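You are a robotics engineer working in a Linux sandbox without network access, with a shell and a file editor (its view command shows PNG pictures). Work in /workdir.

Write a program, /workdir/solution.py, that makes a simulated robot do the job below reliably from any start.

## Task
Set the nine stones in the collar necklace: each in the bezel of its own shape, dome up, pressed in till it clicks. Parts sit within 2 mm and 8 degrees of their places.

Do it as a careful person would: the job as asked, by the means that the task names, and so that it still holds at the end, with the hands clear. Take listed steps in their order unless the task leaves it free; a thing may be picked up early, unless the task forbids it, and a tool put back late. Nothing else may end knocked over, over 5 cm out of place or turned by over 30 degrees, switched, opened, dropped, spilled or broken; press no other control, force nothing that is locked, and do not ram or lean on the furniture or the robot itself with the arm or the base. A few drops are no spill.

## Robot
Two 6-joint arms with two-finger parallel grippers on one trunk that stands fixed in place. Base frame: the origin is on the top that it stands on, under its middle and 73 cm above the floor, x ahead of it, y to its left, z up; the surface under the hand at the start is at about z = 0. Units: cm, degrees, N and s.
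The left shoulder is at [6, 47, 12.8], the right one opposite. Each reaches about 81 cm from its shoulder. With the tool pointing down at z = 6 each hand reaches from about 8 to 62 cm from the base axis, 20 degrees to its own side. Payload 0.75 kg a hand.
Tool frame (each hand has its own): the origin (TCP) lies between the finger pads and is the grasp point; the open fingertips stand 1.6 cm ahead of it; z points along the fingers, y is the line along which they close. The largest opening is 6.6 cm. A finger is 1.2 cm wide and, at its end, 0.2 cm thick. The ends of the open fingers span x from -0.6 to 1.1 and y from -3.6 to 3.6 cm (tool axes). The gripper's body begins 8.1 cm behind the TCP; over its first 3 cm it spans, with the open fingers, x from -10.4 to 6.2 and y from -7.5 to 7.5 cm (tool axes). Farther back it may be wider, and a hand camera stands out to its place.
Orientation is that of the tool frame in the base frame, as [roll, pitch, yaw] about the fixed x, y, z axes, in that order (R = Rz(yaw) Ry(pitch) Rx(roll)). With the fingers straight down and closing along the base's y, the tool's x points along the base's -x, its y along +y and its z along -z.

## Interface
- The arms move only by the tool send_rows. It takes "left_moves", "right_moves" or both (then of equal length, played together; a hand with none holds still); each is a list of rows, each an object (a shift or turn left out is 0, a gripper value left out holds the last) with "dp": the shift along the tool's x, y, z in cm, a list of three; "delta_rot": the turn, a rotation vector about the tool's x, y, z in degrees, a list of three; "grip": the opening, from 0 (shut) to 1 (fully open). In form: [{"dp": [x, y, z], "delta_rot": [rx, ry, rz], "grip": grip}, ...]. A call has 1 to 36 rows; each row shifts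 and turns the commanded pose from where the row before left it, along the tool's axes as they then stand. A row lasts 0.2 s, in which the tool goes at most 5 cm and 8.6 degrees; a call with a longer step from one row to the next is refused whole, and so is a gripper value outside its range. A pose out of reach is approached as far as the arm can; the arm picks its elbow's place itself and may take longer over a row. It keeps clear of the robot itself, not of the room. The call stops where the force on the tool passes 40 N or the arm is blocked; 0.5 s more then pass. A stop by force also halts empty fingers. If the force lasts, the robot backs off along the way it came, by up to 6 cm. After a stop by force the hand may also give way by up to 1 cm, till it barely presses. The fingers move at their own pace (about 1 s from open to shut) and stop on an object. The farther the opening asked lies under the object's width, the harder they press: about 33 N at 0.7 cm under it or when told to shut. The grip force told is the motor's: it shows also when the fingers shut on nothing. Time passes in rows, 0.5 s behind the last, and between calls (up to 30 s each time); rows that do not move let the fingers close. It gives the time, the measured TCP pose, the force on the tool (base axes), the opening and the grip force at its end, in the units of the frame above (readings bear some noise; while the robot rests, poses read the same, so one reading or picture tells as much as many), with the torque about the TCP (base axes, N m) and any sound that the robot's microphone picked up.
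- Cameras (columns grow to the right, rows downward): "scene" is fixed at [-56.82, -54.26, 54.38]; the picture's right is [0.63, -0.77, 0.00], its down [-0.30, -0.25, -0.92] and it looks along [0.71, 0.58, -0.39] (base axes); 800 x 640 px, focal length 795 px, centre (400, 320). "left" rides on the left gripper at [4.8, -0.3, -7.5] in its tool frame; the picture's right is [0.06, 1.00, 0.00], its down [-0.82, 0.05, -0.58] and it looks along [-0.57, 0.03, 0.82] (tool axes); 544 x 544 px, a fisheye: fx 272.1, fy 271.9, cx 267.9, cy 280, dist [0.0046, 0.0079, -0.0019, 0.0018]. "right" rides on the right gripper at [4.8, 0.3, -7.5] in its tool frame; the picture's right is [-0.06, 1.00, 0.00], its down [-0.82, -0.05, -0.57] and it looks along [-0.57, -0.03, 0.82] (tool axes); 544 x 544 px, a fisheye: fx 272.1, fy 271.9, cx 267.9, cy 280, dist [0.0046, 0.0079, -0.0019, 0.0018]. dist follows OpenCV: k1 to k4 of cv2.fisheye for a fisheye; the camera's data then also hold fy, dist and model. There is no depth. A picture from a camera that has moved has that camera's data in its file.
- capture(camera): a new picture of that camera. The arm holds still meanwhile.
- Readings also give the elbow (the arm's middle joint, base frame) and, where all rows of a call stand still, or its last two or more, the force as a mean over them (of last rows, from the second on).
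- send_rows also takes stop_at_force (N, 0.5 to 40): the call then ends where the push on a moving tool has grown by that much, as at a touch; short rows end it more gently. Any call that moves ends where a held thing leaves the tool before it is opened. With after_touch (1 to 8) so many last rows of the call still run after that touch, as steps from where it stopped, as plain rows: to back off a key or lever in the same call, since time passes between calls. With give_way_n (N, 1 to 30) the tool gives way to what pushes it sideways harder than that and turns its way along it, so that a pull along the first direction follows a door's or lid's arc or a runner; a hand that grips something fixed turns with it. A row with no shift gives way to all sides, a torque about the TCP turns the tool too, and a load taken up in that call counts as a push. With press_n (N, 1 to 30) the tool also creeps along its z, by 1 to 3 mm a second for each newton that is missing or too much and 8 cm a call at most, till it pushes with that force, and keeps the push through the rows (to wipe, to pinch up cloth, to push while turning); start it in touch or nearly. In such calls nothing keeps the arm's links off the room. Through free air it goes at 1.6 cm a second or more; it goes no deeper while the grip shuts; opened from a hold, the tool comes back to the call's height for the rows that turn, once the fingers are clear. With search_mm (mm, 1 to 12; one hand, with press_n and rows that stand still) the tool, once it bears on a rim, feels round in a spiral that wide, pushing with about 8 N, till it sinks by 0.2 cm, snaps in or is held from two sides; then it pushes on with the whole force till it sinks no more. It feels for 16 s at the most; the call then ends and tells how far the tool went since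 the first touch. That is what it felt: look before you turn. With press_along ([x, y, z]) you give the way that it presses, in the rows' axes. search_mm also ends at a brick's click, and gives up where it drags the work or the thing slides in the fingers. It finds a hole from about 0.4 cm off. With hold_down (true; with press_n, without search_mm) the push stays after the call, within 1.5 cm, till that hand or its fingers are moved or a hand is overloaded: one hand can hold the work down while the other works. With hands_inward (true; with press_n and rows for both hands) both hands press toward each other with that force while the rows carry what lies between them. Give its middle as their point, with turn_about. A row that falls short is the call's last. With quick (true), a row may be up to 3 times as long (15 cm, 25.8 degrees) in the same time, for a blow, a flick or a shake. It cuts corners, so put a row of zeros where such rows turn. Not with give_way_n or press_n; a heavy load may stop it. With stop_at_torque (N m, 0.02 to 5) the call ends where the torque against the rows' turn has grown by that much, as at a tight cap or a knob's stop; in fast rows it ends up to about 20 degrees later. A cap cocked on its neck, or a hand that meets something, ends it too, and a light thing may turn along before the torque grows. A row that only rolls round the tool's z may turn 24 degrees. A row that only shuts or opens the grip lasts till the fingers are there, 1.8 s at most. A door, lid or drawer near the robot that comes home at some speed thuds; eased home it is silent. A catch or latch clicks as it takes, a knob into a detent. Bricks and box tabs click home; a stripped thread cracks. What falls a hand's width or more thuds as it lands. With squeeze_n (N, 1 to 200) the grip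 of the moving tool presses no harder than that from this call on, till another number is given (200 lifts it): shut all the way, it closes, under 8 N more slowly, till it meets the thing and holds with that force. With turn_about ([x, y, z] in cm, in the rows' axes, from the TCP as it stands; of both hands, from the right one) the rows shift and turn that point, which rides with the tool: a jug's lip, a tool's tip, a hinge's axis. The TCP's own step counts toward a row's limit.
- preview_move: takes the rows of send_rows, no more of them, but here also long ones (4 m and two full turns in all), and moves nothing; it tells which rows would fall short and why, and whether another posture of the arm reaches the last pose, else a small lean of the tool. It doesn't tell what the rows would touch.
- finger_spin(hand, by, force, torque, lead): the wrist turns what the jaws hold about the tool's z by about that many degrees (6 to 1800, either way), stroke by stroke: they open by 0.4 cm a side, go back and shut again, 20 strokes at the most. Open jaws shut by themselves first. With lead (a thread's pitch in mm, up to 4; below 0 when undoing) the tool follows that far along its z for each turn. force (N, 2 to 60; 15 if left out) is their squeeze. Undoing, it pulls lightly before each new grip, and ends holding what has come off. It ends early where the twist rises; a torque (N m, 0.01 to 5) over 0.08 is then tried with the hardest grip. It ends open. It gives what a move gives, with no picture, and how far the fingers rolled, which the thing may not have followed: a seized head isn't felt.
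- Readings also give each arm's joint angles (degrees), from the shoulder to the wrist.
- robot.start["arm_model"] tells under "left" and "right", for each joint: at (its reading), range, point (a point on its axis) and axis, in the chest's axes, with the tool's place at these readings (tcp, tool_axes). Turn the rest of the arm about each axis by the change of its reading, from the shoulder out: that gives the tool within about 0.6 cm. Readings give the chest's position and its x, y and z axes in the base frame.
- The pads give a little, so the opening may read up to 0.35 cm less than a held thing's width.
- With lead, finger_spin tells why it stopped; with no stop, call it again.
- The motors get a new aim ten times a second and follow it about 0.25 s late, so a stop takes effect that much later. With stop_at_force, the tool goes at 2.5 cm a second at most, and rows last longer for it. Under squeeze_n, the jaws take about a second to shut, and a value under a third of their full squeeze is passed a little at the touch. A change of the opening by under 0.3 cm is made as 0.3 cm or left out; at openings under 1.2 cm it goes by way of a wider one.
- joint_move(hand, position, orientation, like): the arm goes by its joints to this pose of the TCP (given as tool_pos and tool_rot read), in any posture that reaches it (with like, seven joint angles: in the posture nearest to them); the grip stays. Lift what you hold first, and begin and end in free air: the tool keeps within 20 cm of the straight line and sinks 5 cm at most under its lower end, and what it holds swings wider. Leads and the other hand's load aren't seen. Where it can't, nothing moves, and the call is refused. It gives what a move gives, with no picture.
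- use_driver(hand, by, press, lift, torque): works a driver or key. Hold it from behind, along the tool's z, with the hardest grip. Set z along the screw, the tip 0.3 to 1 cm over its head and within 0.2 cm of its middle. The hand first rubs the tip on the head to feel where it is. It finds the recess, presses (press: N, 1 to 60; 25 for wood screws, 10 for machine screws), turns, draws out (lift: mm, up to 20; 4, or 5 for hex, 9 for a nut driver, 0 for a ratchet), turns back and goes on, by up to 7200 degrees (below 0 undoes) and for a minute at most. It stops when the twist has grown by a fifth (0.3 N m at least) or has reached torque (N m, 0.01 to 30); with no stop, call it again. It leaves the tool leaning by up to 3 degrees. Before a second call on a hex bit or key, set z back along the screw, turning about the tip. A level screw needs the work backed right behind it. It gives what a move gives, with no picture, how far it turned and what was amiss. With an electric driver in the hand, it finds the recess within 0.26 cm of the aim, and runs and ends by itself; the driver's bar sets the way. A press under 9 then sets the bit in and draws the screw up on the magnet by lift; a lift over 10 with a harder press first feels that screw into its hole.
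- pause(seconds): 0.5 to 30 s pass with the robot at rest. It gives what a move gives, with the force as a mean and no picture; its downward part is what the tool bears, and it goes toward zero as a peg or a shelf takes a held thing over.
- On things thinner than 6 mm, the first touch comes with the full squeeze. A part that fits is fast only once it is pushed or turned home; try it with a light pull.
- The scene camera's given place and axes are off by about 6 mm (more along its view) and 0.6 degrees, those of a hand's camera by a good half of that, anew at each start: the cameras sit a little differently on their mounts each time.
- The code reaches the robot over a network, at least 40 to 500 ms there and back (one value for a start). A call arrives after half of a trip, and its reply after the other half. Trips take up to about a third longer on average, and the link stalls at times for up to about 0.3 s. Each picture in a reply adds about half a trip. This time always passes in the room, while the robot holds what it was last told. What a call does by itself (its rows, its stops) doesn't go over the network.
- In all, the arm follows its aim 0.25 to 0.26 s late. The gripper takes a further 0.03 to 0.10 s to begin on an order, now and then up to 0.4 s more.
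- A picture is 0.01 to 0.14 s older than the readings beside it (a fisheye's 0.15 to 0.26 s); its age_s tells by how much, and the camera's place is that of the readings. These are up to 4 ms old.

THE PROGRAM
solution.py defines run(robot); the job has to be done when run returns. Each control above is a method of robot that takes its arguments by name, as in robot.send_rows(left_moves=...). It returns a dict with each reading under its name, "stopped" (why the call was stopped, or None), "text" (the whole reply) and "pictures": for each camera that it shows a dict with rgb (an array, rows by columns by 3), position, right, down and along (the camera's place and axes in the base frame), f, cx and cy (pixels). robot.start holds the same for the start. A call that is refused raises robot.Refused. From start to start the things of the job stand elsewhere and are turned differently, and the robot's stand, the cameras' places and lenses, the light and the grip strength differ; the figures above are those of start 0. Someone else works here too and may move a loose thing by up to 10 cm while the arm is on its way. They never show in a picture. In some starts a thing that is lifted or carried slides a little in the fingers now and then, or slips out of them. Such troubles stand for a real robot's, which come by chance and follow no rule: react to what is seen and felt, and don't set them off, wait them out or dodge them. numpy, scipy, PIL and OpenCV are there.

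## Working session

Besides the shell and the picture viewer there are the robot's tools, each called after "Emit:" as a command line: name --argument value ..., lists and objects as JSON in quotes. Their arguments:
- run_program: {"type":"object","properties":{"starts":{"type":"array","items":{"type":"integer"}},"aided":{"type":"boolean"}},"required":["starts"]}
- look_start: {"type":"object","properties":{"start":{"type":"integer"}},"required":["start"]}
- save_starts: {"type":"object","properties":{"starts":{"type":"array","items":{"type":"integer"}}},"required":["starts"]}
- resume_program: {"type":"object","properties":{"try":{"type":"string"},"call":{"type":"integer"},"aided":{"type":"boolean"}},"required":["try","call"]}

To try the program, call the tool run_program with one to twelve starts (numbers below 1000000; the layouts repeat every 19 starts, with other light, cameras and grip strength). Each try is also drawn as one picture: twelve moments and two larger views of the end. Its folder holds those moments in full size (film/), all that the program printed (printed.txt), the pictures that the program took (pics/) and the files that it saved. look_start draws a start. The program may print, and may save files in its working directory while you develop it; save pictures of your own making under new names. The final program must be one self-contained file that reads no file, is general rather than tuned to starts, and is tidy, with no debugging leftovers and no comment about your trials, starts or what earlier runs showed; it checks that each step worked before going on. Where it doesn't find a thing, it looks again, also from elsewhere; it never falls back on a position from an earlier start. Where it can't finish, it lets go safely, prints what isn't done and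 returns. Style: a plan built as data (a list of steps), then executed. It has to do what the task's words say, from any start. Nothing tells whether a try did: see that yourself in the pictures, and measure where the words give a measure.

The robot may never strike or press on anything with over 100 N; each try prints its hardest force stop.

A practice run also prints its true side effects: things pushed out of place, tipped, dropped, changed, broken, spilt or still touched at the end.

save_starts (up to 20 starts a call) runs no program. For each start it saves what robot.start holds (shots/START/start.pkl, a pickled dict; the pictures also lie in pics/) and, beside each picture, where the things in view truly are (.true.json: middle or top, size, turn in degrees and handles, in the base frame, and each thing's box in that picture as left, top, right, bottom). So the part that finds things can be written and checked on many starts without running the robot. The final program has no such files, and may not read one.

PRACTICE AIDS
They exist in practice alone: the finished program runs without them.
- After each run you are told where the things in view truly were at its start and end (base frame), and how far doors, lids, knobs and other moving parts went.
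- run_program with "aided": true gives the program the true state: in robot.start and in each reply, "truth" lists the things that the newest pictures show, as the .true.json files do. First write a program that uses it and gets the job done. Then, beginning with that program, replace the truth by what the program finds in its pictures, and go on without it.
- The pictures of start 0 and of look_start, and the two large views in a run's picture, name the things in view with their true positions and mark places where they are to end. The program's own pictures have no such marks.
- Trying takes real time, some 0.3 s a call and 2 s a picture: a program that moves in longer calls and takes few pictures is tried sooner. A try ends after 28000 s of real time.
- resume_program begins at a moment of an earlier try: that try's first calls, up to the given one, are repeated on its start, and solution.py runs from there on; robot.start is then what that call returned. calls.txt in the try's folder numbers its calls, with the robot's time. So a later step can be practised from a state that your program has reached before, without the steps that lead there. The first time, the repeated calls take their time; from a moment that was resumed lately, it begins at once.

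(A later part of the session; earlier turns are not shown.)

```bash
cd /workdir; cat dev/p4_job.py; cat dev/x2.py; cat dev/mkres.py
```

```text
# ---------------------------------------------------------------------------------------------------
# The job

GRIP_HEIGHT = 0.48  # of the fingertips over the foot of the stone that they hold
GRIP_ROOM = 1.0  # the fingers open this much wider than a stone to take it
HOVER = 2.6  # of the fingertips over the foot of the stone that the camera measures
CARRY = 4.8  # height of a carried stone's foot
TRAVEL = 5.6  # least height of the empty fingertips on their way
PRESS = 25
BOARD_HALF = np.array([13.0, 27.0])
POSTS = ((0, 0, 4.5), (6, 47, 8.5), (6, -47, 8.5))  # the robot's trunk and shoulders: x, y, radius
GRIPPER_MIDDLE, GRIPPER_HALF = np.array([-1.5, 0]), np.array([9.3, 7.5])  # its body, in the hand's frame
LOOKOUTS = ((24, 20, 27), (36, 24, 24), (14, 24, 24), (28, 4, 19), (40, 10, 16))  # for the left hand
PARKED = (32, 47, 20)


@dataclass(eq=False)
class Stone:
    shape: Shape
    pose: np.ndarray


@dataclass(eq=False)
class Order:
    """A stone on its way to a bezel."""
    stone: Stone
    bezel: Bezel
    arm: Arm
    held: np.ndarray = None  # the stone's pose in the hand's frame


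def outside_box(points, frame, half):
    """Level distance of points from a rectangle, below zero inside it."""
    beyond = abs(transform(inverse(frame), points)[:, :2]) - half
    return np.linalg.norm(np.maximum(beyond, 0), axis=1) + np.minimum(beyond.max(1), 0)


class Job:
    def __init__(self, robot):
        self.robot = robot
        self.arms = [Arm(robot, "right"), Arm(robot, "left")]
        self.necklace = self.board = None
        self.loose, self.empty = [], list(BEZELS)
        self.views = []

    def seat(self, bezel):
        return self.necklace @ bezel.seat

    # Getting about

    def travel(self, arm, hand, opening=None, height=TRAVEL):
        """Takes the hand to a pose over the top of everything on the table."""
        if apart(arm.hand, hand) > 1.5 or abs(wrap(yaw_of(arm.hand) - yaw_of(hand))) > 20:
            if arm.hand[2, 3] < height - 0.3:
                arm.move(at_height(arm.hand, height))
            if hand[2, 3] < height - 0.3:
                arm.move(at_height(hand, height), opening)
                opening = None
        arm.move(hand, opening)

    def go_to(self, arm, place):
        self.travel(arm, level(np.multiply(place, (1, arm.sign, 1)), 180), FULL_OPENING)

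    def park(self, arm):
        if apart(arm.hand, level(np.multiply(PARKED, (1, arm.sign, 1)))) > 5:
            self.go_to(arm, PARKED)

    def make_room_for(self, arm):
        for other in self.arms:
            if other is not arm:
                self.park(other)

    # The necklace

    def sight_necklace(self, arm, picture):
        """The necklace's pose in the camera's frame, or None. Each sighting calibrates the arm further."""
        edges = necklace_edges(self.empty)

        def guesses():
            if arm.sightings:
                yield self.necklace, 0.0
                yield self.necklace, 1.5
            yield search_necklace(picture)[1], 1.2

        for guess, doubt in guesses():
            fit = fit_necklace(picture, guess, edges, doubt)
            if fit.match > 0.75 and fit.points > 90:
                break
        else:
            return None
        seen = picture.camera @ fit.pose
        if self.necklace is None:
            seen = level(picture.camera[:3, 3], yaw_of(seen)) @ pose(-inverse(fit.pose)[:3, 3])
            self.necklace = self.board = at_height(seen, 0)
        elif len(arm.sightings) >= 3 and apart(seen, self.necklace) > 1:
            self.necklace = at_height(level(seen[:3, 3], yaw_of(seen)), 0)
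        arm.calibrate(self.necklace, fit)
        return fit.pose

    def look_with_open_hand(self, arm):
        data = self.robot.capture(camera=arm.side)["pictures"][arm.side]
        arm.measure_mount(data)
        self.views.append((arm, arm.joints, arm.picture(data)))
        return self.sight_necklace(arm, self.views[-1][2]) is not None

    def find_necklace(self, arm):
        self.make_room_for(arm)
        for place in LOOKOUTS:
            self.go_to(arm, place)
            if self.look_with_open_hand(arm):
                return
        raise Trouble("the necklace wasn't found")

    def calibrate(self, arm):
        """Sights the necklace from near by, with the hand turned either way."""
        for x, heading in ((4, 180), (-3, 0), (0, 90 * arm.sign), (0, 180)):
            hand = level(self.necklace[:3, 3] + [x, 7 * arm.sign, 10], heading)
            if len(arm.sightings) < 3 and arm.reaches(hand):
                self.travel(arm, hand)
                self.look_with_open_hand(arm)
        if len(arm.sightings) < 3 or not arm.finger_fits:
            raise Trouble(f"the {arm.side} arm couldn't be calibrated")

    # Finding stones

    def note_stones(self, picture):
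        for shape in SHAPES:
            for pixel in colour_spots(picture, shape):
                place = level(picture.point_at(pixel, BOARD_TOP + 0.6) - [0, 0, 0.6])
                known = [s.pose for s in self.loose if s.shape is shape]
                known += [self.seat(b) for b in BEZELS if b.shape is shape and b not in self.empty]
                if all(apart(place, other) > 3 for other in known):
                    self.loose.append(Stone(shape, place))

    def stones_missing(self):
        return any(sum(s.shape is shape for s in self.loose) < sum(b.shape is shape for b in self.empty)
                   for shape in SHAPES)

    def find_stones(self):
        for arm, joints, picture in reversed(self.views):
            picture.camera = arm.hand_at(joints, arm.errors) @ inverse(HAND) @ arm.mount
            self.note_stones(picture)
        self.views = []
        for place in LOOKOUTS:
            for arm in self.arms:
                if self.stones_missing():
                    self.make_room_for(arm)
                    self.go_to(arm, place)
                    self.note_stones(arm.look())

    def support_under(self, stone):
        """The height of what a measured stone stands on."""
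        return min((0.0, BOARD_TOP, PAD_TOP, PLATE_TOP, BEZEL_RIM), key=lambda z: abs(z - stone[2, 3]))

    def measure(self, arm, stone):
        """Measures the stone of this shape that shows nearest to its last place. Tells whether one does."""
        picture = arm.look()
        others = [self.seat(b) for b in BEZELS if b not in self.empty] + [s.pose for s in self.loose if s is not stone]
        found = []
        for pixel in colour_spots(picture, stone.shape):
            place = level(picture.point_at(pixel, BOARD_TOP + 0.6))
            if apart(place, stone.pose) < 12:
                seen, match = measure_stone(picture, stone.shape, pixel)
                if match > 0.6 and all(apart(seen, other) > 1.5 for other in others):
                    found.append(seen)
        if not found:
            return False
        seen = min(found, key=lambda seen: apart(seen, stone.pose))
        guess = inverse(picture.camera) @ at_height(seen, self.support_under(seen))
        turn = 0.1 if stone.shape is ROUND else 10
        seen = picture.camera @ fit_stone(picture, stone.shape, guess, [1, 1, 0.04, 0.2, 0.2, turn]).pose
        stone.pose = level(seen[:3, 3], yaw_of(seen))
        return True

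    # Choosing grips

    def finger_room(self, hand, opening, stone):
        """How near the fingers come to anything but this stone."""
        points = transform(hand, [(x * (0.6 + 0.3 * z), side * (opening / 2 + 0.2 + 0.45 * z), z)
                                  for x in (-1, 0, 1) for side in (-1, 1) for z in (0, 0.45, 0.9)])
        things = [(outside_box(points, self.board, BOARD_HALF), BOARD_RIM),
                  (outside_box(points, self.necklace, PAD_HALF), PAD_TOP)]
        stones = [(s.shape, s.pose) for s in self.loose if s is not stone]
        stones += [(b.shape, self.seat(b)) for b in BEZELS if b not in self.empty]
        for shape, place in stones:
            things.append((np.linalg.norm(points[:, :2] - place[:2, 3], axis=1) - shape.radius - 0.1,
                           place[2, 3] + STONE_HEIGHT))
        return min(np.where(points[:, 2] < top, distance, np.inf).min() for distance, top in things)

    def hand_cost(self, arm, hand, opening, stone):
        """How awkward a pose of the hand is; infinite where the arm can't take it."""
        body = hand @ pose(np.r_[GRIPPER_MIDDLE, 0])
        room = min(outside_box([(x, y, 0)], body, GRIPPER_HALF)[0] - radius for x, y, radius in POSTS)
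        if room < 0.5 or not arm.reaches(at_height(hand, TRAVEL)):
            return np.inf
        roll = abs(arm.joints_for(hand)[5])
        return max(3 - room, 0) + max(roll - 160, 0) / 5 + 8 * max(0.7 - self.finger_room(hand, opening, stone), 0)

    def choose_grip(self, order):
        """The hand's pose to take the stone, and the stone's pose in the hand that this will give."""
        arm, stone, shape, seat = order.arm, order.stone, order.stone.shape, self.seat(order.bezel)
        inwards = yaw_of(seat) + np.degrees(np.arctan2(-order.bezel.y, -1.5 - order.bezel.x))
        grips, taking, setting = {}, {}, {}
        for yaw in shape.grip_yaws:
            grips[yaw] = level((shape.grip_x, 0, GRIP_HEIGHT), yaw)
            take, put = stone.pose @ grips[yaw], seat @ grips[yaw]
            taking[yaw] = self.hand_cost(arm, take, shape.width(yaw) + GRIP_ROOM, stone)
            taking[yaw] += abs(wrap(yaw_of(take) - yaw_of(arm.hand))) / 120
            setting[yaw] = self.hand_cost(arm, put, shape.width(yaw) + 0.2, stone)
            setting[yaw] += 2 * (1 - np.cos(np.radians(yaw_of(put) - inwards)))
        cost, take, put = min((taking[a] + setting[b], a, b) for a in grips for b in grips if (a - b) % shape.period == 0)
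        if not np.isfinite(cost):
            raise Trouble(f"no grip was found for a {shape.name} stone")
        return stone.pose @ grips[take], inverse(grips[put]), shape.width(take)

    def orders(self):
        """Gives each empty bezel a stone and an arm."""
        orders = []
        for shape in SHAPES:
            bezels, stones = [b for b in self.empty if b.shape is shape], [s for s in self.loose if s.shape is shape]
            if bezels and stones:
                ways = [[apart(self.seat(bezel), stone.pose) ** 2 for stone in stones] for bezel in bezels]
                for b, s in zip(*optimize.linear_sum_assignment(ways)):
                    ends = [at_height(end, TRAVEL) for end in (self.seat(bezels[b]), stones[s].pose)]
                    arm = max(self.arms, key=lambda arm: min(map(arm.spare_reach, ends)))
                    orders.append(Order(stones[s], bezels[b], arm))
        return sorted(orders, key=lambda order: order.arm.sign)

    # Setting a stone

    def pick_up(self, order):
        arm, stone = order.arm, order.stone
        self.make_room_for(arm)
        headings = (level(stone.pose[:3, 3] + [0, 0, GRIP_HEIGHT], yaw_of(arm.hand) + turn)
                    for turn in (0, 30, -30, 60, -60, 90, -90, 135, -135, 180))
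        hand = min(headings, key=lambda hand: round(self.hand_cost(arm, hand, 0, stone)))
        for _ in range(4):
            self.travel(arm, at_height(hand, max(stone.pose[2, 3] + HOVER, 4.0)), FULL_OPENING)
            if not self.measure(arm, stone):
                self.loose.remove(stone)
                raise Trouble(f"a {stone.shape.name} stone isn't where it was")
            hand, order.held, width = self.choose_grip(order)
            if apart(hand, arm.hand) < 2:
                break
        over = raised(hand, STONE_HEIGHT - GRIP_HEIGHT + 0.4)
        self.travel(arm, at_height(hand, max(arm.hand[2, 3], over[2, 3])), width + GRIP_ROOM, 4.0)
        arm.settle(over, 0.08)
        arm.settle(hand, 0.04)
        arm.grip(0)
        if not -0.45 < arm.opening - width < 0.25:
            raise Trouble(f"the grip on a {stone.shape.name} stone failed")
        self.loose.remove(stone)

    def line_up(self, order):
        """Measures the stone in the fingers against the necklace, in one picture."""
        arm, shape = order.arm, order.stone.shape
        self.travel(arm, at_height(self.seat(order.bezel), CARRY) @ inverse(order.held), height=CARRY + GRIP_HEIGHT)
        picture = arm.look()
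        turn = 0.1 if shape is ROUND else 5
        stone = fit_stone(picture, shape, inverse(picture.camera) @ arm.hand @ order.held, [0.3, 0.3, 0.08, 1, 1.5, turn])
        necklace = self.sight_necklace(arm, picture)
        if stone.match < 0.6 or necklace is None:
            raise Trouble(f"a {shape.name} stone couldn't be lined up")
        order.held = inverse(arm.hand) @ self.necklace @ inverse(necklace) @ stone.pose

    def press_in(self, order):
        arm, seat = order.arm, self.seat(order.bezel)
        arm.move(at_height(seat, BEZEL_RIM + 0.7) @ inverse(order.held))
        arm.settle(at_height(seat, BEZEL_RIM + 0.2) @ inverse(order.held), 0.025)
        arm.move(raised(seat, -0.1) @ inverse(order.held), touching=True)
        arm.send([STILL] * 6, press_n=PRESS, search_mm=3)
        arm.take_aim_from_reading()
        arm.grip(arm.opening + 0.7)
        arm.move(at_height(arm.hand, TRAVEL))
        self.empty.remove(order.bezel)

    def check_seat(self, order):
        arm, shape = order.arm, order.stone.shape
        picture = arm.look()
        necklace = self.sight_necklace(arm, picture)
        if necklace is not None:
            fit_stone(picture, shape, necklace @ order.bezel.seat, [0.3, 0.3, 0.3, 3, 3, 0.1 if shape is ROUND else 5])


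# ---------------------------------------------------------------------------------------------------
# The plan

def run(robot):
    job = Job(robot)
    plan = [(step, arm) for arm in reversed(job.arms) for step in (job.find_necklace, job.calibrate)]
    plan.append((job.find_stones,))
    for step, *arguments in plan:
        step(*arguments)
    plan = [(step, order) for order in job.orders() for step in (job.pick_up, job.line_up, job.press_in, job.check_seat)]
    for step, *arguments in plan:
        step(*arguments)
    for arm in job.arms:
        job.park(arm)
KP=np.array([43,265,227,78,37,10.4])
def push(a,base,force,rows=4):
    J=a.chain(base)[1]
    tau=-force*J[2]*(180/np.pi)/100
    goal=base+a.bias+np.degrees(tau/KP)
    q0=a.aimed_joints
    a.send([a.row_to(q0+(goal-q0)*(i+1)/rows) for i in range(rows)]+[STILL]*3)
def run(robot):
    a=restore(robot); h0=a.hand
    a.grip(2.6); show('open',a)
    a.move(raised(h0,1.8)); show('up',a)
    a.grip(0)
    a.settle(raised(h0,1.2),0.04); show('over',a)
    a.move(raised(h0,0.85),touching=True); show('touch',a)
    base=a.joints
    for n in (8,12,16,20,24,28,32,36):
        push(a,base,n); show('push %d'%n,a)
    o=robot.capture(camera='right')
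    print([t for t in o['truth'] if 'oval' in t['name']][-1])
    push(a,base,0); show('ease',a)
    a.move(raised(h0,3)); show('up',a)
    o=robot.capture(camera='right')
    print([t for t in o['truth'] if 'oval' in t['name']][-1])
# usage: mkres.py run call side body.py  -> solution.py that restores the arm's state after that call
import pickle,sys,numpy as np
run,call,side,body=sys.argv[1:5]
L=pickle.load(open(f'../runs/{run}/log.pkl','rb')); n=L['log'][int(call)-1]['notes']
src=''.join(open(f).read() for f in ('p1_geometry.py','p2_vision.py','p3_arm.py'))
src+=f'''
def show(tag,a):
    o=a.reply;h=a.side
    extra=[l for l in o['text'].split('\\n') if not l.startswith(('clock','left_','right_','chest','right joints','left joints'))]
    print(tag,o['clock'],'d',a.hand[:3,3]-H0[0][:3,3],to_twist(a.hand@inverse(H0[0]))[3:],'F',o.get(h+'_mean force') or o[h+'_wrist_force'],'w',o[h+'_width'],extra,o['stopped'])
H0=[None]
def restore(robot):
    np.set_printoptions(precision=2,suppress=True,linewidth=250)
    st=dict(robot.start)
    st['pictures']={{h:dict(position=[0,0,0],right=[1,0,0],down=[0,1,0],along=[0,0,1]) for h in ('left','right')}}
    class R:
        start=st; send_rows=staticmethod(robot.send_rows); capture=staticmethod(robot.capture)
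    a=Arm(R,{side!r})
    a.aimed_joints=np.array({n['aimq'].tolist()}); a.aim=a.chain(a.aimed_joints)[0]
    a.bias=np.array({n['bias'].tolist()}); a.friction=np.array({n['friction'].tolist()})
    H=np.array({n['hand'].tolist()})
    a.errors[6:12]=to_twist(H@inverse(a.hand))
    H0[0]=a.hand
    return a
'''
open('../solution.py','w').write(src+open(body).read())
```

```bash
cd /workdir; ls runs; for r in 007 008 009 010 011; do echo == $r; cat runs/${r}_*/printed.txt | cut -c1-260 | head -60; done
```

```text
002_start4
003_start0
004_start0
005_start26
005_start7
006_start0
007_start0
008_start0
009_start0
010_start0
011_start0
012_start0
== 007
['stopped', 'text', 'clock', 'left_tool_pos', 'left_tool_rot', 'left_wrist_force', 'left_ft_torque', 'left_width', 'left_gripper_force', 'left_joint angles', 'left_elbow', 'right_tool_pos', 'right_tool_rot', 'right_wrist_force', 'right_ft_torque', 'right_width
start 140.2 [17.47, -9.06, 4.7] [179.1, 0.9, -1.1] F [-1.1, -1.8, 3.1] None q [72.9, 16.4, 0.0, 104.1, 0.7, 60.6, -106.4] w 1.63 [] None []
press 4 142.6 [17.47, -9.03, 4.69] [179.2, 0.9, -1.1] F [-1.1, -4.2, 6.3] [-1.39, -1.81, 6.57] q [72.9, 16.4, 0.0, 104.1, 0.6, 60.5, -106.4] w 1.63 [] None []
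press 8 144.9 [17.47, -9.02, 4.67] [179.2, 0.8, -1.1] F [-0.9, -3.9, 8.8] [-1.59, -3.12, 10.02] q [72.9, 16.4, 0.0, 104.2, 0.6, 60.4, -106.4] w 1.63 [] None []
press 12 147.2 [17.51, -8.99, 4.61] [179.3, 0.8, -1.1] F [-2.0, -3.6, 13.8] [-2.19, -4.82, 13.6] q [72.9, 16.4, 0.0, 104.3, 0.6, 60.2, -106.4] w 1.63 [] None []
press 16 149.6 [17.52, -8.98, 4.57] [179.5, 0.7, -1.0] F [-1.9, -4.1, 18.6] [-1.77, -4.66, 17.54] q [72.9, 16.4, 0.0, 104.4, 0.6, 59.9, -106.4] w 1.65 [] None []
press 22 151.9 [17.52, -8.97, 4.56] [179.7, 0.7, -1.1] F [-1.8, -7.6, 23.4] [-2.32, -6.77, 23.5] q [72.9, 16.3, 0.0, 104.5, 0.6, 59.7, -106.4] w 1.65 [] None []
press 28 154.2 [17.53, -8.96, 4.56] [179.8, 0.6, -1.1] F [-3.7, -9.3, 29.2] [-2.9, -8.97, 29.79] q [72.9, 16.3, 0.0, 104.6, 0.6, 59.5, -106.4] w 1.65 [] None []
still 155.8 [17.53, -8.95, 4.56] [179.8, 0.6, -1.1] F [-4.1, -9.3, 28.9] [-3.16, -9.37, 29.64] q [72.9, 16.2, 0.0, 104.6, 0.6, 59.4, -106.4] w 1.65 [] None []
open 158.2 [17.56, -8.97, 4.59] [179.8, 0.5, -1.0] F [0.2, 0.1, 0.6] [0.13, -0.28, 0.47] q [72.9, 16.2, 0.0, 104.6, 0.4, 59.5, -106.4] w 2.33 [] None []
up 159.9 [17.35, -9.25, 4.98] [178.2, 1.4, -1.3] F [-0.9, -0.5, -4.1] [-0.65, -0.65, -3.48] q [72.8, 16.3, 0.0, 103.6, 0.9, 62.2, -106.4] w 2.35 [] None []
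[{'name': 'oval stone', 'centre': [31.5, 14.0, 1.6], 'size': [1.8, 2.5, 1.4], 'yaw': 145.0, 'tilt': 0, 'foot_top_z': [0.9, 2.3]}, {'name': 'oval stone', 'centre': [17.8, -8.6, 3.6], 'size': [1.8, 2.5, 1.4], 'yaw': 94.0, 'tilt': 1, 'foot_top_z': [2.9, 4.3]}]
pause 161.5 [17.35, -9.24, 5.03] [178.2, 1.4, -1.3] F [-0.3, 0.8, -4.1] [-0.39, 0.41, -3.43] q [72.8, 16.3, 0.0, 103.6, 0.9, 62.2, -106.4] w 2.33 [] None []
want [17.35 -9.24  6.03] [178.2, 1.4, -1.3]
jm 162.4 [17.33, -9.4, 5.24] [177.5, 1.6, -1.3] F [-0.2, 1.3, -0.6] None q [72.8, 16.3, 0.0, 103.1, 0.9, 63.4, -106.4] w 2.4 [] None []
up 164.0 [17.15, -9.88, 6.46] [175.8, 2.1, -1.3] F [0.0, -0.9, -4.0] [0.12, -0.18, -4.18] q [72.8, 15.4, 0.0, 102.0, 0.9, 67.2, -106.4] w 2.33 [] None []
down 165.5 [17.29, -9.4, 5.75] [177.8, 1.5, -1.3] F [0.2, 0.5, 3.7] [0.23, 1.15, 2.67] q [72.8, 15.6, 0.0, 103.1, 0.9, 63.9, -106.4] w 2.33 [] None []
== 008
open 141.8 [17.5, -9.06, 4.7] [179.1, 0.8, -1.0] F [0.4, -0.6, 0.5] [0.19, 0.06, 0.23] q [72.9, 16.4, 0.0, 104.1, 0.5, 60.6, -106.4] w 2.64 [] None
jm 142.8 [17.36, -9.52, 5.43] [177.2, 1.4, -1.1] F [1.1, 1.5, -4.4] None q [72.9, 16.1, 0.0, 103.1, 0.6, 64.0, -106.4] w 2.66 [] None
lag [ 0.03 -1.67 -0.71 -0.06  0.38 -0.  ]
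[-0.16 -0.37  1.71]
[-0.07 -0.21  1.04]
[0.01 0.05 0.94]
touch 149.5 [17.48, -9.02, 5.64] [179.3, 0.8, -1.0] F [-0.7, -0.5, 6.5] None q [72.9, 15.5, 0.0, 103.5, 0.6, 61.9, -106.4] w 0.0 [] None
press 4 151.8 [17.48, -9.0, 5.64] [179.4, 0.8, -1.0] F [-0.2, -1.0, 6.4] [-0.54, -0.75, 6.68] q [73.0, 15.5, 0.0, 103.5, 0.6, 61.8, -106.4] w 0.0 [] None
press 8 154.2 [17.47, -8.92, 5.64] [179.6, 0.7, -0.9] F [-0.7, -2.0, 11.0] [-0.84, -2.23, 9.93] q [73.0, 15.4, 0.0, 103.5, 0.6, 61.6, -106.4] w 0.0 [] None
press 12 156.5 [17.54, -8.73, 5.6] [-179.8, 0.5, -0.9] F [-1.3, -1.6, 15.3] [-1.08, -2.09, 13.29] q [73.0, 15.4, 0.0, 103.6, 0.5, 60.9, -106.4] w 0.0 [] None
press 16 158.8 [17.55, -8.71, 5.59] [-179.7, 0.4, -0.9] F [-2.0, -3.2, 16.7] [-1.08, -3.21, 17.3] q [73.0, 15.4, 0.0, 103.6, 0.5, 60.8, -106.4] w 0.0 [] None
press 22 161.2 [17.55, -8.69, 5.59] [-179.6, 0.4, -0.9] F [-1.1, -6.1, 23.1] [-2.16, -5.73, 23.45] q [73.0, 15.4, 0.0, 103.8, 0.5, 60.6, -106.4] w 0.0 [] None
press 28 163.5 [17.56, -8.68, 5.58] [-179.3, 0.3, -0.9] F [-1.8, -7.9, 29.4] [-2.3, -7.69, 29.55] q [73.0, 15.2, 0.0, 104.0, 0.5, 60.1, -106.4] w 0.0 [] None
{'name': 'oval stone', 'centre': [17.9, -8.5, 3.4], 'size': [1.8, 2.5, 1.4], 'yaw': 87.0, 'tilt': 8, 'foot_top_z': [2.6, 4.2]}
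up 165.3 [17.43, -9.07, 5.68] [179.5, 0.6, -0.8] F [-0.6, -2.3, 1.3] [-0.99, -2.74, 2.02] q [73.0, 15.2, 0.0, 103.8, 0.4, 61.7, -106.4] w 0.0 [] None
up 166.9 [17.36, -9.33, 6.78] [177.9, 1.0, -0.8] F [-0.4, -0.3, -4.2] [0.09, -0.36, -4.1] q [73.0, 14.7, 0.0, 102.2, 0.4, 65.4, -106.4] w 0.0 [] None
up 168.4 [17.4, -9.2, 8.72] [178.0, 1.0, -0.8] F [0.3, 0.2, -3.7] [-0.21, -0.12, -4.18] q [73.0, 13.4, 0.0, 100.1, 0.4, 68.8, -106.4] w 0.0 [] None
up 169.9 [17.42, -9.13, 10.57] [177.9, 1.1, -0.8] F [-0.8, 0.0, -4.5] [-0.03, -0.61, -3.79] q [73.0, 12.2, 0.0, 97.9, 0.4, 72.2, -106.4] w 0.0 [] None
{'name': 'oval stone', 'centre': [17.9, -8.6, 3.4], 'size': [1.8, 2.5, 1.4], 'yaw': 92.0, 'tilt': 0, 'foot_top_z': [2.7, 4.1]}
== 009
open 141.8 d [0.03 0.   0.  ] [-0.  -0.1  0.1] F [0.19, 0.06, 0.23] w 2.64 [] None
up 143.7 d [-0.07 -0.    1.78] [ 0.   0.1 -0.1] F [0.6, -0.3, -2.4] w 2.64 [] None
over 154.4 d [ 0.05 -0.02  1.19] [-0.1 -0.1 -0.1] F [1.0, 4.2, -1.3] w 0.0 [] None
touch 156.0 d [0.01 0.2  1.11] [ 0.5  -0.01 -0.09] F [0.5, 3.9, 0.7] w 0.0 [] None
push 8 158.1 d [-0.02  0.16  0.97] [ 0.51 -0.01 -0.29] F [-0.29, 0.68, 2.67] w 0.0 [] None
push 12 160.2 d [-0.02  0.14  0.96] [ 0.51 -0.01 -0.29] F [0.13, 1.56, 4.6] w 0.0 [] None
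push 16 162.4 d [-0.02  0.15  0.95] [ 0.51  0.09 -0.19] F [-0.87, -0.82, 7.78] w 0.0 [] None
push 20 164.5 d [-0.01  0.15  0.94] [ 0.51  0.09 -0.19] F [-0.37, 0.76, 12.53] w 0.0 [] None
push 24 166.6 d [0.   0.17 0.9 ] [ 0.6  -0.01 -0.09] F [-0.41, 0.6, 15.37] w 0.0 [] None
push 28 168.8 d [0.   0.16 0.84] [ 0.7  -0.01 -0.09] F [-0.64, -0.14, 17.18] w 0.0 ['heard: snap'] None
push 32 170.9 d [0.   0.15 0.84] [ 0.6  -0.01 -0.09] F [0.43, 3.26, 22.25] w 0.0 [] None
push 36 173.0 d [0.   0.15 0.84] [ 0.6  -0.01 -0.09] F [0.6, 3.83, 26.86] w 0.0 [] None
{'name': 'oval stone', 'centre': [17.8, -8.7, 3.3], 'size': [1.8, 2.5, 1.4], 'yaw': 93.0, 'tilt': 0, 'foot_top_z': [2.6, 4.0]}
ease 175.5 d [-0.07  0.07  0.94] [ 0.51  0.19 -0.09] F [1.24, 3.33, -2.55] w 0.0 [] None
up 177.4 d [-0.05  0.02  3.11] [ 0.2  -0.01  0.1 ] F [-0.8, 0.1, -1.5] w 0.0 [] None
{'name': 'oval stone', 'centre': [17.8, -8.7, 3.3], 'size': [1.8, 2.5, 1.4], 'yaw': 93.0, 'tilt': 0, 'foot_top_z': [2.6, 4.0]}
== 010
push 8 142.5 d [ 0.    0.03 -0.02] [ 0.1 -0.   0. ] F [0.55, 2.52, 8.31] w 1.63 [] None
push 12 144.6 d [ 0.    0.03 -0.03] [ 0.2 -0.   0. ] F [1.17, 2.92, 10.89] w 1.63 [] None
push 16 146.7 d [ 0.   -0.02 -0.05] [ 0.1 -0.   0. ] F [0.03, -0.1, 11.84] w 1.63 [] None
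push 20 148.9 d [ 0.03 -0.   -0.11] [ 0.1 -0.1  0.1] F [-0.46, 0.65, 16.04] w 1.63 [] None
push 24 151.0 d [ 0.03 -0.   -0.11] [ 0.2 -0.1 -0.1] F [0.13, 0.97, 18.18] w 1.63 [] None
push 28 153.1 d [ 0.04 -0.   -0.12] [ 0.2 -0.1 -0.1] F [1.15, 4.98, 23.01] w 1.63 [] None
push 32 155.2 d [ 0.04 -0.   -0.12] [ 0.2 -0.1 -0.1] F [-0.02, 1.69, 23.71] w 1.63 [] None
push 36 157.4 d [ 0.04 -0.   -0.12] [ 0.2 -0.1 -0.1] F [0.52, 2.94, 32.55] w 1.63 [] None
push 40 159.5 d [ 0.04 -0.01 -0.12] [ 0.3 -0.1 -0.1] F [0.33, 3.85, 35.12] w 1.63 [] None
{'name': 'oval stone', 'centre': [17.8, -8.7, 3.4], 'size': [1.8, 2.5, 1.4], 'yaw': 93.0, 'tilt': 1, 'foot_top_z': [2.7, 4.1]}
ease 162.0 d [ 0.02 -0.01 -0.08] [ 0.2  -0.01  0.1 ] F [-0.41, 0.87, -2.35] w 1.63 [] None
pull 163.7 d [-0.   -0.03  0.18] [ 0.11  0.2  -0.1 ] F [0.7, 1.5, -2.1] w 1.63 [] None
open 164.9 d [-0.01 -0.06  0.19] [0.  0.2 0. ] F [0.02, 1.38, -1.74] w 2.42 [] None
up 166.8 d [-0.1  -0.08  2.99] [0.1  0.19 0.2 ] F [-0.5, 0.3, -2.5] w 2.42 [] None
{'name': 'oval stone', 'centre': [17.8, -8.7, 3.4], 'size': [1.8, 2.5, 1.4], 'yaw': 95.0, 'tilt': 3, 'foot_top_z': [2.7, 4.2]}
== 011
0.0 0 above [-0.05 -0.06  0.37] after [ 0.03 -0.   -0.03] F [-0.6, 0.4, 2.9] IN
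0.0 0 above [-0.03 -0.2   0.5 ] after [0.03 0.08 0.06] F [-0.3, -1.9, 6.9] IN
0.1 0 above [ 0.   -0.13  0.35] after [0.04 0.06 0.08] F [-2.3, -5.5, 2.4] IN
0.1 90 above [0.04 0.2  0.45] after [ 0.01  0.06 -0.02] F [-0.2, -1.8, 3.4] IN
0.1 180 above [-0.18 -0.06  0.46] after [-0.03  0.04 -0.02] F [-1.0, -3.7, 3.2] IN
0.1 270 above [0.14 0.07 0.52] after [-0.02  0.03 -0.02] F [-0.4, -0.9, 0.9] IN
0.1 45 above [ 0.11 -0.1   0.4 ] after [-0.    0.05 -0.01] F [-0.6, -2.9, 1.3] IN
0.1 225 above [-0.01 -0.2   0.34] after [-0.01  0.06  0.  ] F [1.3, 3.8, 2.9] IN
0.16 0 above [0.31 0.05 0.51] after [ 0.19 -0.01  0.14] F [-0.3, -3.2, 3.6] 
0.16 90 above [ 0.01 -0.06  0.4 ] after [0.01 0.08 0.04] F [-0.6, -5.5, 4.0] IN
0.16 180 above [-0.15  0.    0.46] after [-0.    0.02  0.01] F [0.4, -3.5, -0.6] IN
0.16 270 above [-0.09 -0.32  0.51] after [0.05 0.05 0.01] F [-1.1, -0.1, 4.2] IN
0.16 45 above [0.12 0.14 0.3 ] after [0.03 0.03 0.01] F [-0.5, 0.0, 3.6] IN
0.16 225 above [-0.11 -0.13  0.41] after [-0.02  0.01 -0.01] F [0.9, 0.9, 3.1] IN
0.24 0 above [ 0.29 -0.01  0.46] after [0.27 0.01 0.15] F [0.1, -1.3, 7.9] 
0.24 90 above [-0.09  0.29  0.46] after [0.05 0.31 0.23] F [0.4, 1.4, 8.2] 
0.24 180 above [-0.16 -0.02  0.4 ] after [ 0.    0.05 -0.01] F [0.1, -3.6, 0.6] IN
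0.24 270 above [ 0.1  -0.26  0.48] after [ 0.12 -0.16  0.2 ] F [-0.8, -5.4, 3.8] 
0.24 45 above [0.16 0.29 0.47] after [0.18 0.18 0.2 ] F [-0.2, 1.5, 5.9] 
0.24 225 above [-0.19 -0.29  0.39] after [-0.1  -0.08  0.22] F [1.0, -0.5, 6.1] 
{'name': 'oval stone', 'centre': [17.7, -8.6, 4.6], 'size': [1.8, 2.5, 1.4], 'yaw': 94.0, 'tilt': 0, 'foot_top_z': [3.9, 5.3]}
```

```bash
cd /workdir; cat dev/x5.py; cat runs/012_*/printed.txt | cut -c1-220 | head -90
```

```text
def run(robot):
    a=restore(robot); h0=a.hand
    a.move(raised(h0,1.0)); a.move(raised(h0,3.0)); a.move(raised(h0,2.0))
    bias=a.bias.copy(); fr=FRICTION*[.8,1,1,0,0,0]
    rng=np.random.default_rng(0)
    roll=np.eye(6)[5]
    def go(hand,style):
        goal=a.joints_for(hand); way=np.sign(goal-a.joints)
        lead=bias+way*fr
        q0=a.joints
        if style=='ease': shares=[.33,.67,.89,1]; tw=[0,0,0,0]
        if style=='jump': shares=[.5,1]; tw=[0,0]
        if style=='twitch': shares=[.33,.67,.89,1,1]; tw=[0,0,0,2,0]
        if style=='zigzag': shares=[.33,.67,.89,1,1,1]; tw=[1.5,-1.5,1.5,-1.5,1.5,0]
        if style=='bigtw': shares=[.33,.67,1,1]; tw=[0,0,4,0]
        rows=[a.row_to(q0+(goal-q0)*s+lead+t*roll) for s,t in zip(shares,tw)]+[STILL]*2
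        a.send(rows)
        return a.joints-goal,a.hand[:3,3]-hand[:3,3],way
    for style in ('ease','jump','twitch','zigzag','bigtw'):
        E=[]
        for i in range(10):
            off=pose(np.r_[rng.uniform(-.15,.15,2),0])
            a.send([a.row_to(a.joints_for(pose(np.r_[rng.uniform(-.15,.15,2),0])@raised(h0,3.0))+bias+fr*[0,-1,-1,0,0,0])]+[STILL])
            e,p,way=go(off@raised(h0,2.1+rng.uniform(0,.3)),style); E.append(np.r_[e,p])
            print(style,e,p,way)
        print('==',style,'mean',np.mean(E,0),'std',np.std(E,0))
ease [0.09 0.03 0.45 0.25 0.21 0.17] [-0.24 -0.29 -0.24] [-1.  1.  1. -1. -1. -1.]
ease [ 0.03 -0.1   0.17  0.22 -0.01  0.23] [-0.11 -0.05 -0.01] [-1.  1.  1. -1. -1. -1.]
ease [0.05 0.11 0.01 0.12 0.22 0.09] [-0.1  -0.08 -0.08] [-1.  1.  1. -1. -1. -1.]
ease [-0.23  0.11 -0.12  0.12  0.36 -0.09] [ 0.09 -0.11 -0.02] [ 1.  1.  1. -1. -1.  1.]
ease [-0.05  0.26 -0.26 -0.01  0.41  0.15] [ 0.03 -0.04 -0.06] [ 1.  1.  1.  1. -1. -1.]
ease [-0.07  0.04  0.1   0.   -0.14  0.03] [ 0.05 -0.03 -0.07] [ 1.  1.  1.  1. -1.  1.]
ease [-0.05  0.23 -0.15  0.23  0.29  0.14] [-0.05 -0.03 -0.09] [-1.  1.  1. -1. -1. -1.]
ease [-0.04  0.21  0.1   0.13  0.03  0.2 ] [-0.04 -0.09 -0.19] [ 1.  1.  1. -1. -1. -1.]
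ease [ 0.13  0.26 -0.06  0.1   0.24  0.29] [-0.14 -0.04 -0.15] [-1.  1.  1. -1. -1. -1.]
ease [ 0.15  0.14 -0.02  0.1   0.31  0.4 ] [-0.16 -0.08 -0.09] [-1.  1.  1. -1. -1. -1.]
== ease mean [-0.    0.13  0.02  0.13  0.19  0.16 -0.07 -0.08 -0.1 ] std [0.11 0.11 0.19 0.08 0.17 0.13 0.1  0.07 0.07]
jump [0.   0.18 0.06 0.16 0.01 0.13] [-0.07 -0.04 -0.15] [-1.  1.  1. -1. -1. -1.]
jump [-0.14 -0.16  0.25  0.17 -0.26 -0.02] [ 0.03 -0.05 -0.01] [ 1.  1.  1. -1. -1.  1.]
jump [ 0.01 -0.1   0.37  0.08 -0.14  0.08] [-0.08 -0.14 -0.11] [-1.  1.  1. -1. -1. -1.]
jump [ 0.06 -0.17  0.32  0.22 -0.09 -0.03] [-0.15 -0.1  -0.04] [-1.  1.  1. -1. -1.  1.]
jump [-0.01  0.03  0.16  0.26  0.08  0.07] [-0.11 -0.1  -0.1 ] [ 1.  1.  1. -1. -1. -1.]
jump [-0.01  0.07 -0.19  0.19  0.27  0.11] [-0.05  0.02  0.04] [ 1.  1.  1. -1. -1. -1.]
jump [ 0.01  0.13 -0.08  0.26  0.23 -0.01] [-0.1  -0.02 -0.06] [-1.  1.  1. -1. -1. -1.]
jump [-0.03  0.26 -0.1   0.23  0.21  0.07] [-0.07 -0.03 -0.14] [ 1.  1.  1. -1. -1. -1.]
jump [-0.03  0.2  -0.    0.23  0.17 -0.03] [-0.08 -0.07 -0.14] [-1.  1.  1. -1. -1. -1.]
jump [ 0.03  0.31 -0.23  0.2   0.39  0.14] [-0.1  -0.01 -0.11] [-1.  1.  1. -1. -1. -1.]
== jump mean [-0.01  0.08  0.05  0.2   0.09  0.05 -0.08 -0.05 -0.08] std [0.05 0.16 0.2  0.05 0.19 0.06 0.04 0.05 0.06]
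twitch [-0.06  0.17  0.2   0.07  0.16  0.4 ] [-0.04 -0.2  -0.22] [ 1.  1.  1. -1. -1. -1.]
twitch [-0.05  0.22 -0.02  0.19  0.27 -0.14] [-0.06 -0.1  -0.14] [ 1.  1.  1. -1. -1. -1.]
twitch [-0.07  0.26  0.    0.27  0.01  0.31] [-0.05 -0.02 -0.18] [-1.  1.  1. -1. -1. -1.]
twitch [-0.02 -0.04  0.14  0.08  0.02  0.34] [-0.04 -0.08 -0.04] [ 1.  1.  1. -1. -1. -1.]
twitch [-0.08 -0.04  0.13  0.19  0.06  0.33] [-0.04 -0.09 -0.03] [ 1.  1.  1. -1. -1. -1.]
twitch [-0.1   0.02  0.16  0.29 -0.    0.07] [-0.06 -0.09 -0.09] [ 1.  1.  1. -1. -1.  1.]
twitch [-0.16  0.09  0.09  0.18 -0.03 -0.05] [ 0.03 -0.07 -0.11] [-1.  1.  1. -1. -1. -1.]
twitch [-0.18 -0.    0.07 -0.02  0.03  0.63] [ 0.11 -0.09 -0.03] [ 1.  1.  1. -1. -1.  1.]
twitch [-0.05 -0.01  0.23  0.19 -0.07  0.26] [-0.06 -0.1  -0.1 ] [ 1.  1.  1. -1. -1. -1.]
twitch [-0.05 -0.03  0.47  0.13 -0.1   0.28] [-0.08 -0.23 -0.2 ] [-1.  1.  1. -1. -1. -1.]
== twitch mean [-0.08  0.06  0.15  0.16  0.03  0.24 -0.03 -0.11 -0.11] std [0.05 0.11 0.13 0.09 0.1  0.22 0.05 0.06 0.07]
zigzag [-0.12 -0.17  0.31  0.14 -0.21  0.12] [ 0.01 -0.1  -0.03] [ 1.  1.  1. -1. -1. -1.]
zigzag [-0.1  -0.09  0.42  0.25 -0.37 -0.02] [-0.04 -0.09 -0.14] [-1.  1.  1. -1. -1. -1.]
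zigzag [ 0.02  0.07  0.27  0.05 -0.12  0.19] [-0.06 -0.11 -0.18] [ 1.  1.  1. -1. -1.  1.]
zigzag [-0.07  0.02  0.16  0.27  0.09  0.21] [-0.08 -0.12 -0.09] [-1.  1.  1. -1. -1. -1.]
zigzag [ 0.07 -0.06  0.03  0.23  0.08  0.67] [-0.13 -0.    0.02] [ 1.  1. -1. -1. -1. -1.]
zigzag [-0.1   0.01  0.41  0.28  0.17  0.17] [-0.11 -0.29 -0.2 ] [-1.  1.  1. -1. -1. -1.]
zigzag [0.04 0.12 0.18 0.23 0.08 0.23] [-0.14 -0.11 -0.17] [-1.  1.  1. -1. -1. -1.]
zigzag [-0.1  -0.06  0.26 -0.13 -0.13  0.35] [ 0.08 -0.13 -0.07] [ 1.  1.  1. -1. -1.  1.]
zigzag [-0.12  0.15  0.03  0.26  0.09  0.16] [-0.03 -0.06 -0.12] [ 1.  1.  1.  1. -1.  1.]
zigzag [-0.01  0.    0.08 -0.02  0.01  0.59] [-0.   -0.06 -0.04] [-1.  1.  1. -1. -1. -1.]
== zigzag mean [-0.05 -0.    0.21  0.16 -0.03  0.27 -0.05 -0.11 -0.1 ] std [0.07 0.09 0.14 0.13 0.16 0.2  0.07 0.07 0.07]
bigtw [-0.11 -0.03  0.02  0.29  0.19  0.16] [-0.05 -0.07  0.01] [ 1.  1.  1. -1. -1.  1.]
bigtw [-0.02  0.04  0.13  0.22 -0.12  0.38] [-0.07 -0.02 -0.09] [ 1.  1.  1. -1. -1.  1.]
bigtw [-0.02  0.02  0.12  0.32 -0.06 -0.07] [-0.11 -0.02 -0.07] [ 1.  1.  1. -1. -1. -1.]
bigtw [-0.01 -0.09  0.24  0.16  0.09  0.32] [-0.09 -0.15 -0.05] [-1.  1.  1. -1. -1. -1.]
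bigtw [ 0.   -0.06  0.11  0.19  0.1   0.32] [-0.09 -0.07 -0.01] [-1.  1.  1. -1. -1. -1.]
bigtw [-0.07 -0.15  0.44  0.01 -0.3   0.52] [ 0.   -0.15 -0.11] [ 1.  1.  1. -1. -1. -1.]
bigtw [-0.04 -0.04  0.21  0.3   0.01  0.22] [-0.11 -0.1  -0.07] [ 1.  1.  1. -1. -1. -1.]
bigtw [-0.01  0.05  0.22  0.29 -0.09  0.05] [-0.11 -0.07 -0.14] [ 1.  1.  1. -1. -1.  1.]
bigtw [-0.17  0.12 -0.05  0.23 -0.03  0.53] [ 0.05  0.01 -0.06] [ 1.  1. -1. -1. -1.  1.]
bigtw [-0.06 -0.03  0.2   0.29  0.01  0.01] [-0.09 -0.1  -0.07] [ 1.  1.  1. -1. -1.  1.]
== bigtw mean [-0.05 -0.02  0.16  0.23 -0.02  0.24 -0.07 -0.07 -0.07] std [0.05 0.07 0.13 0.09 0.13 0.2  0.05 0.05 0.04]
```

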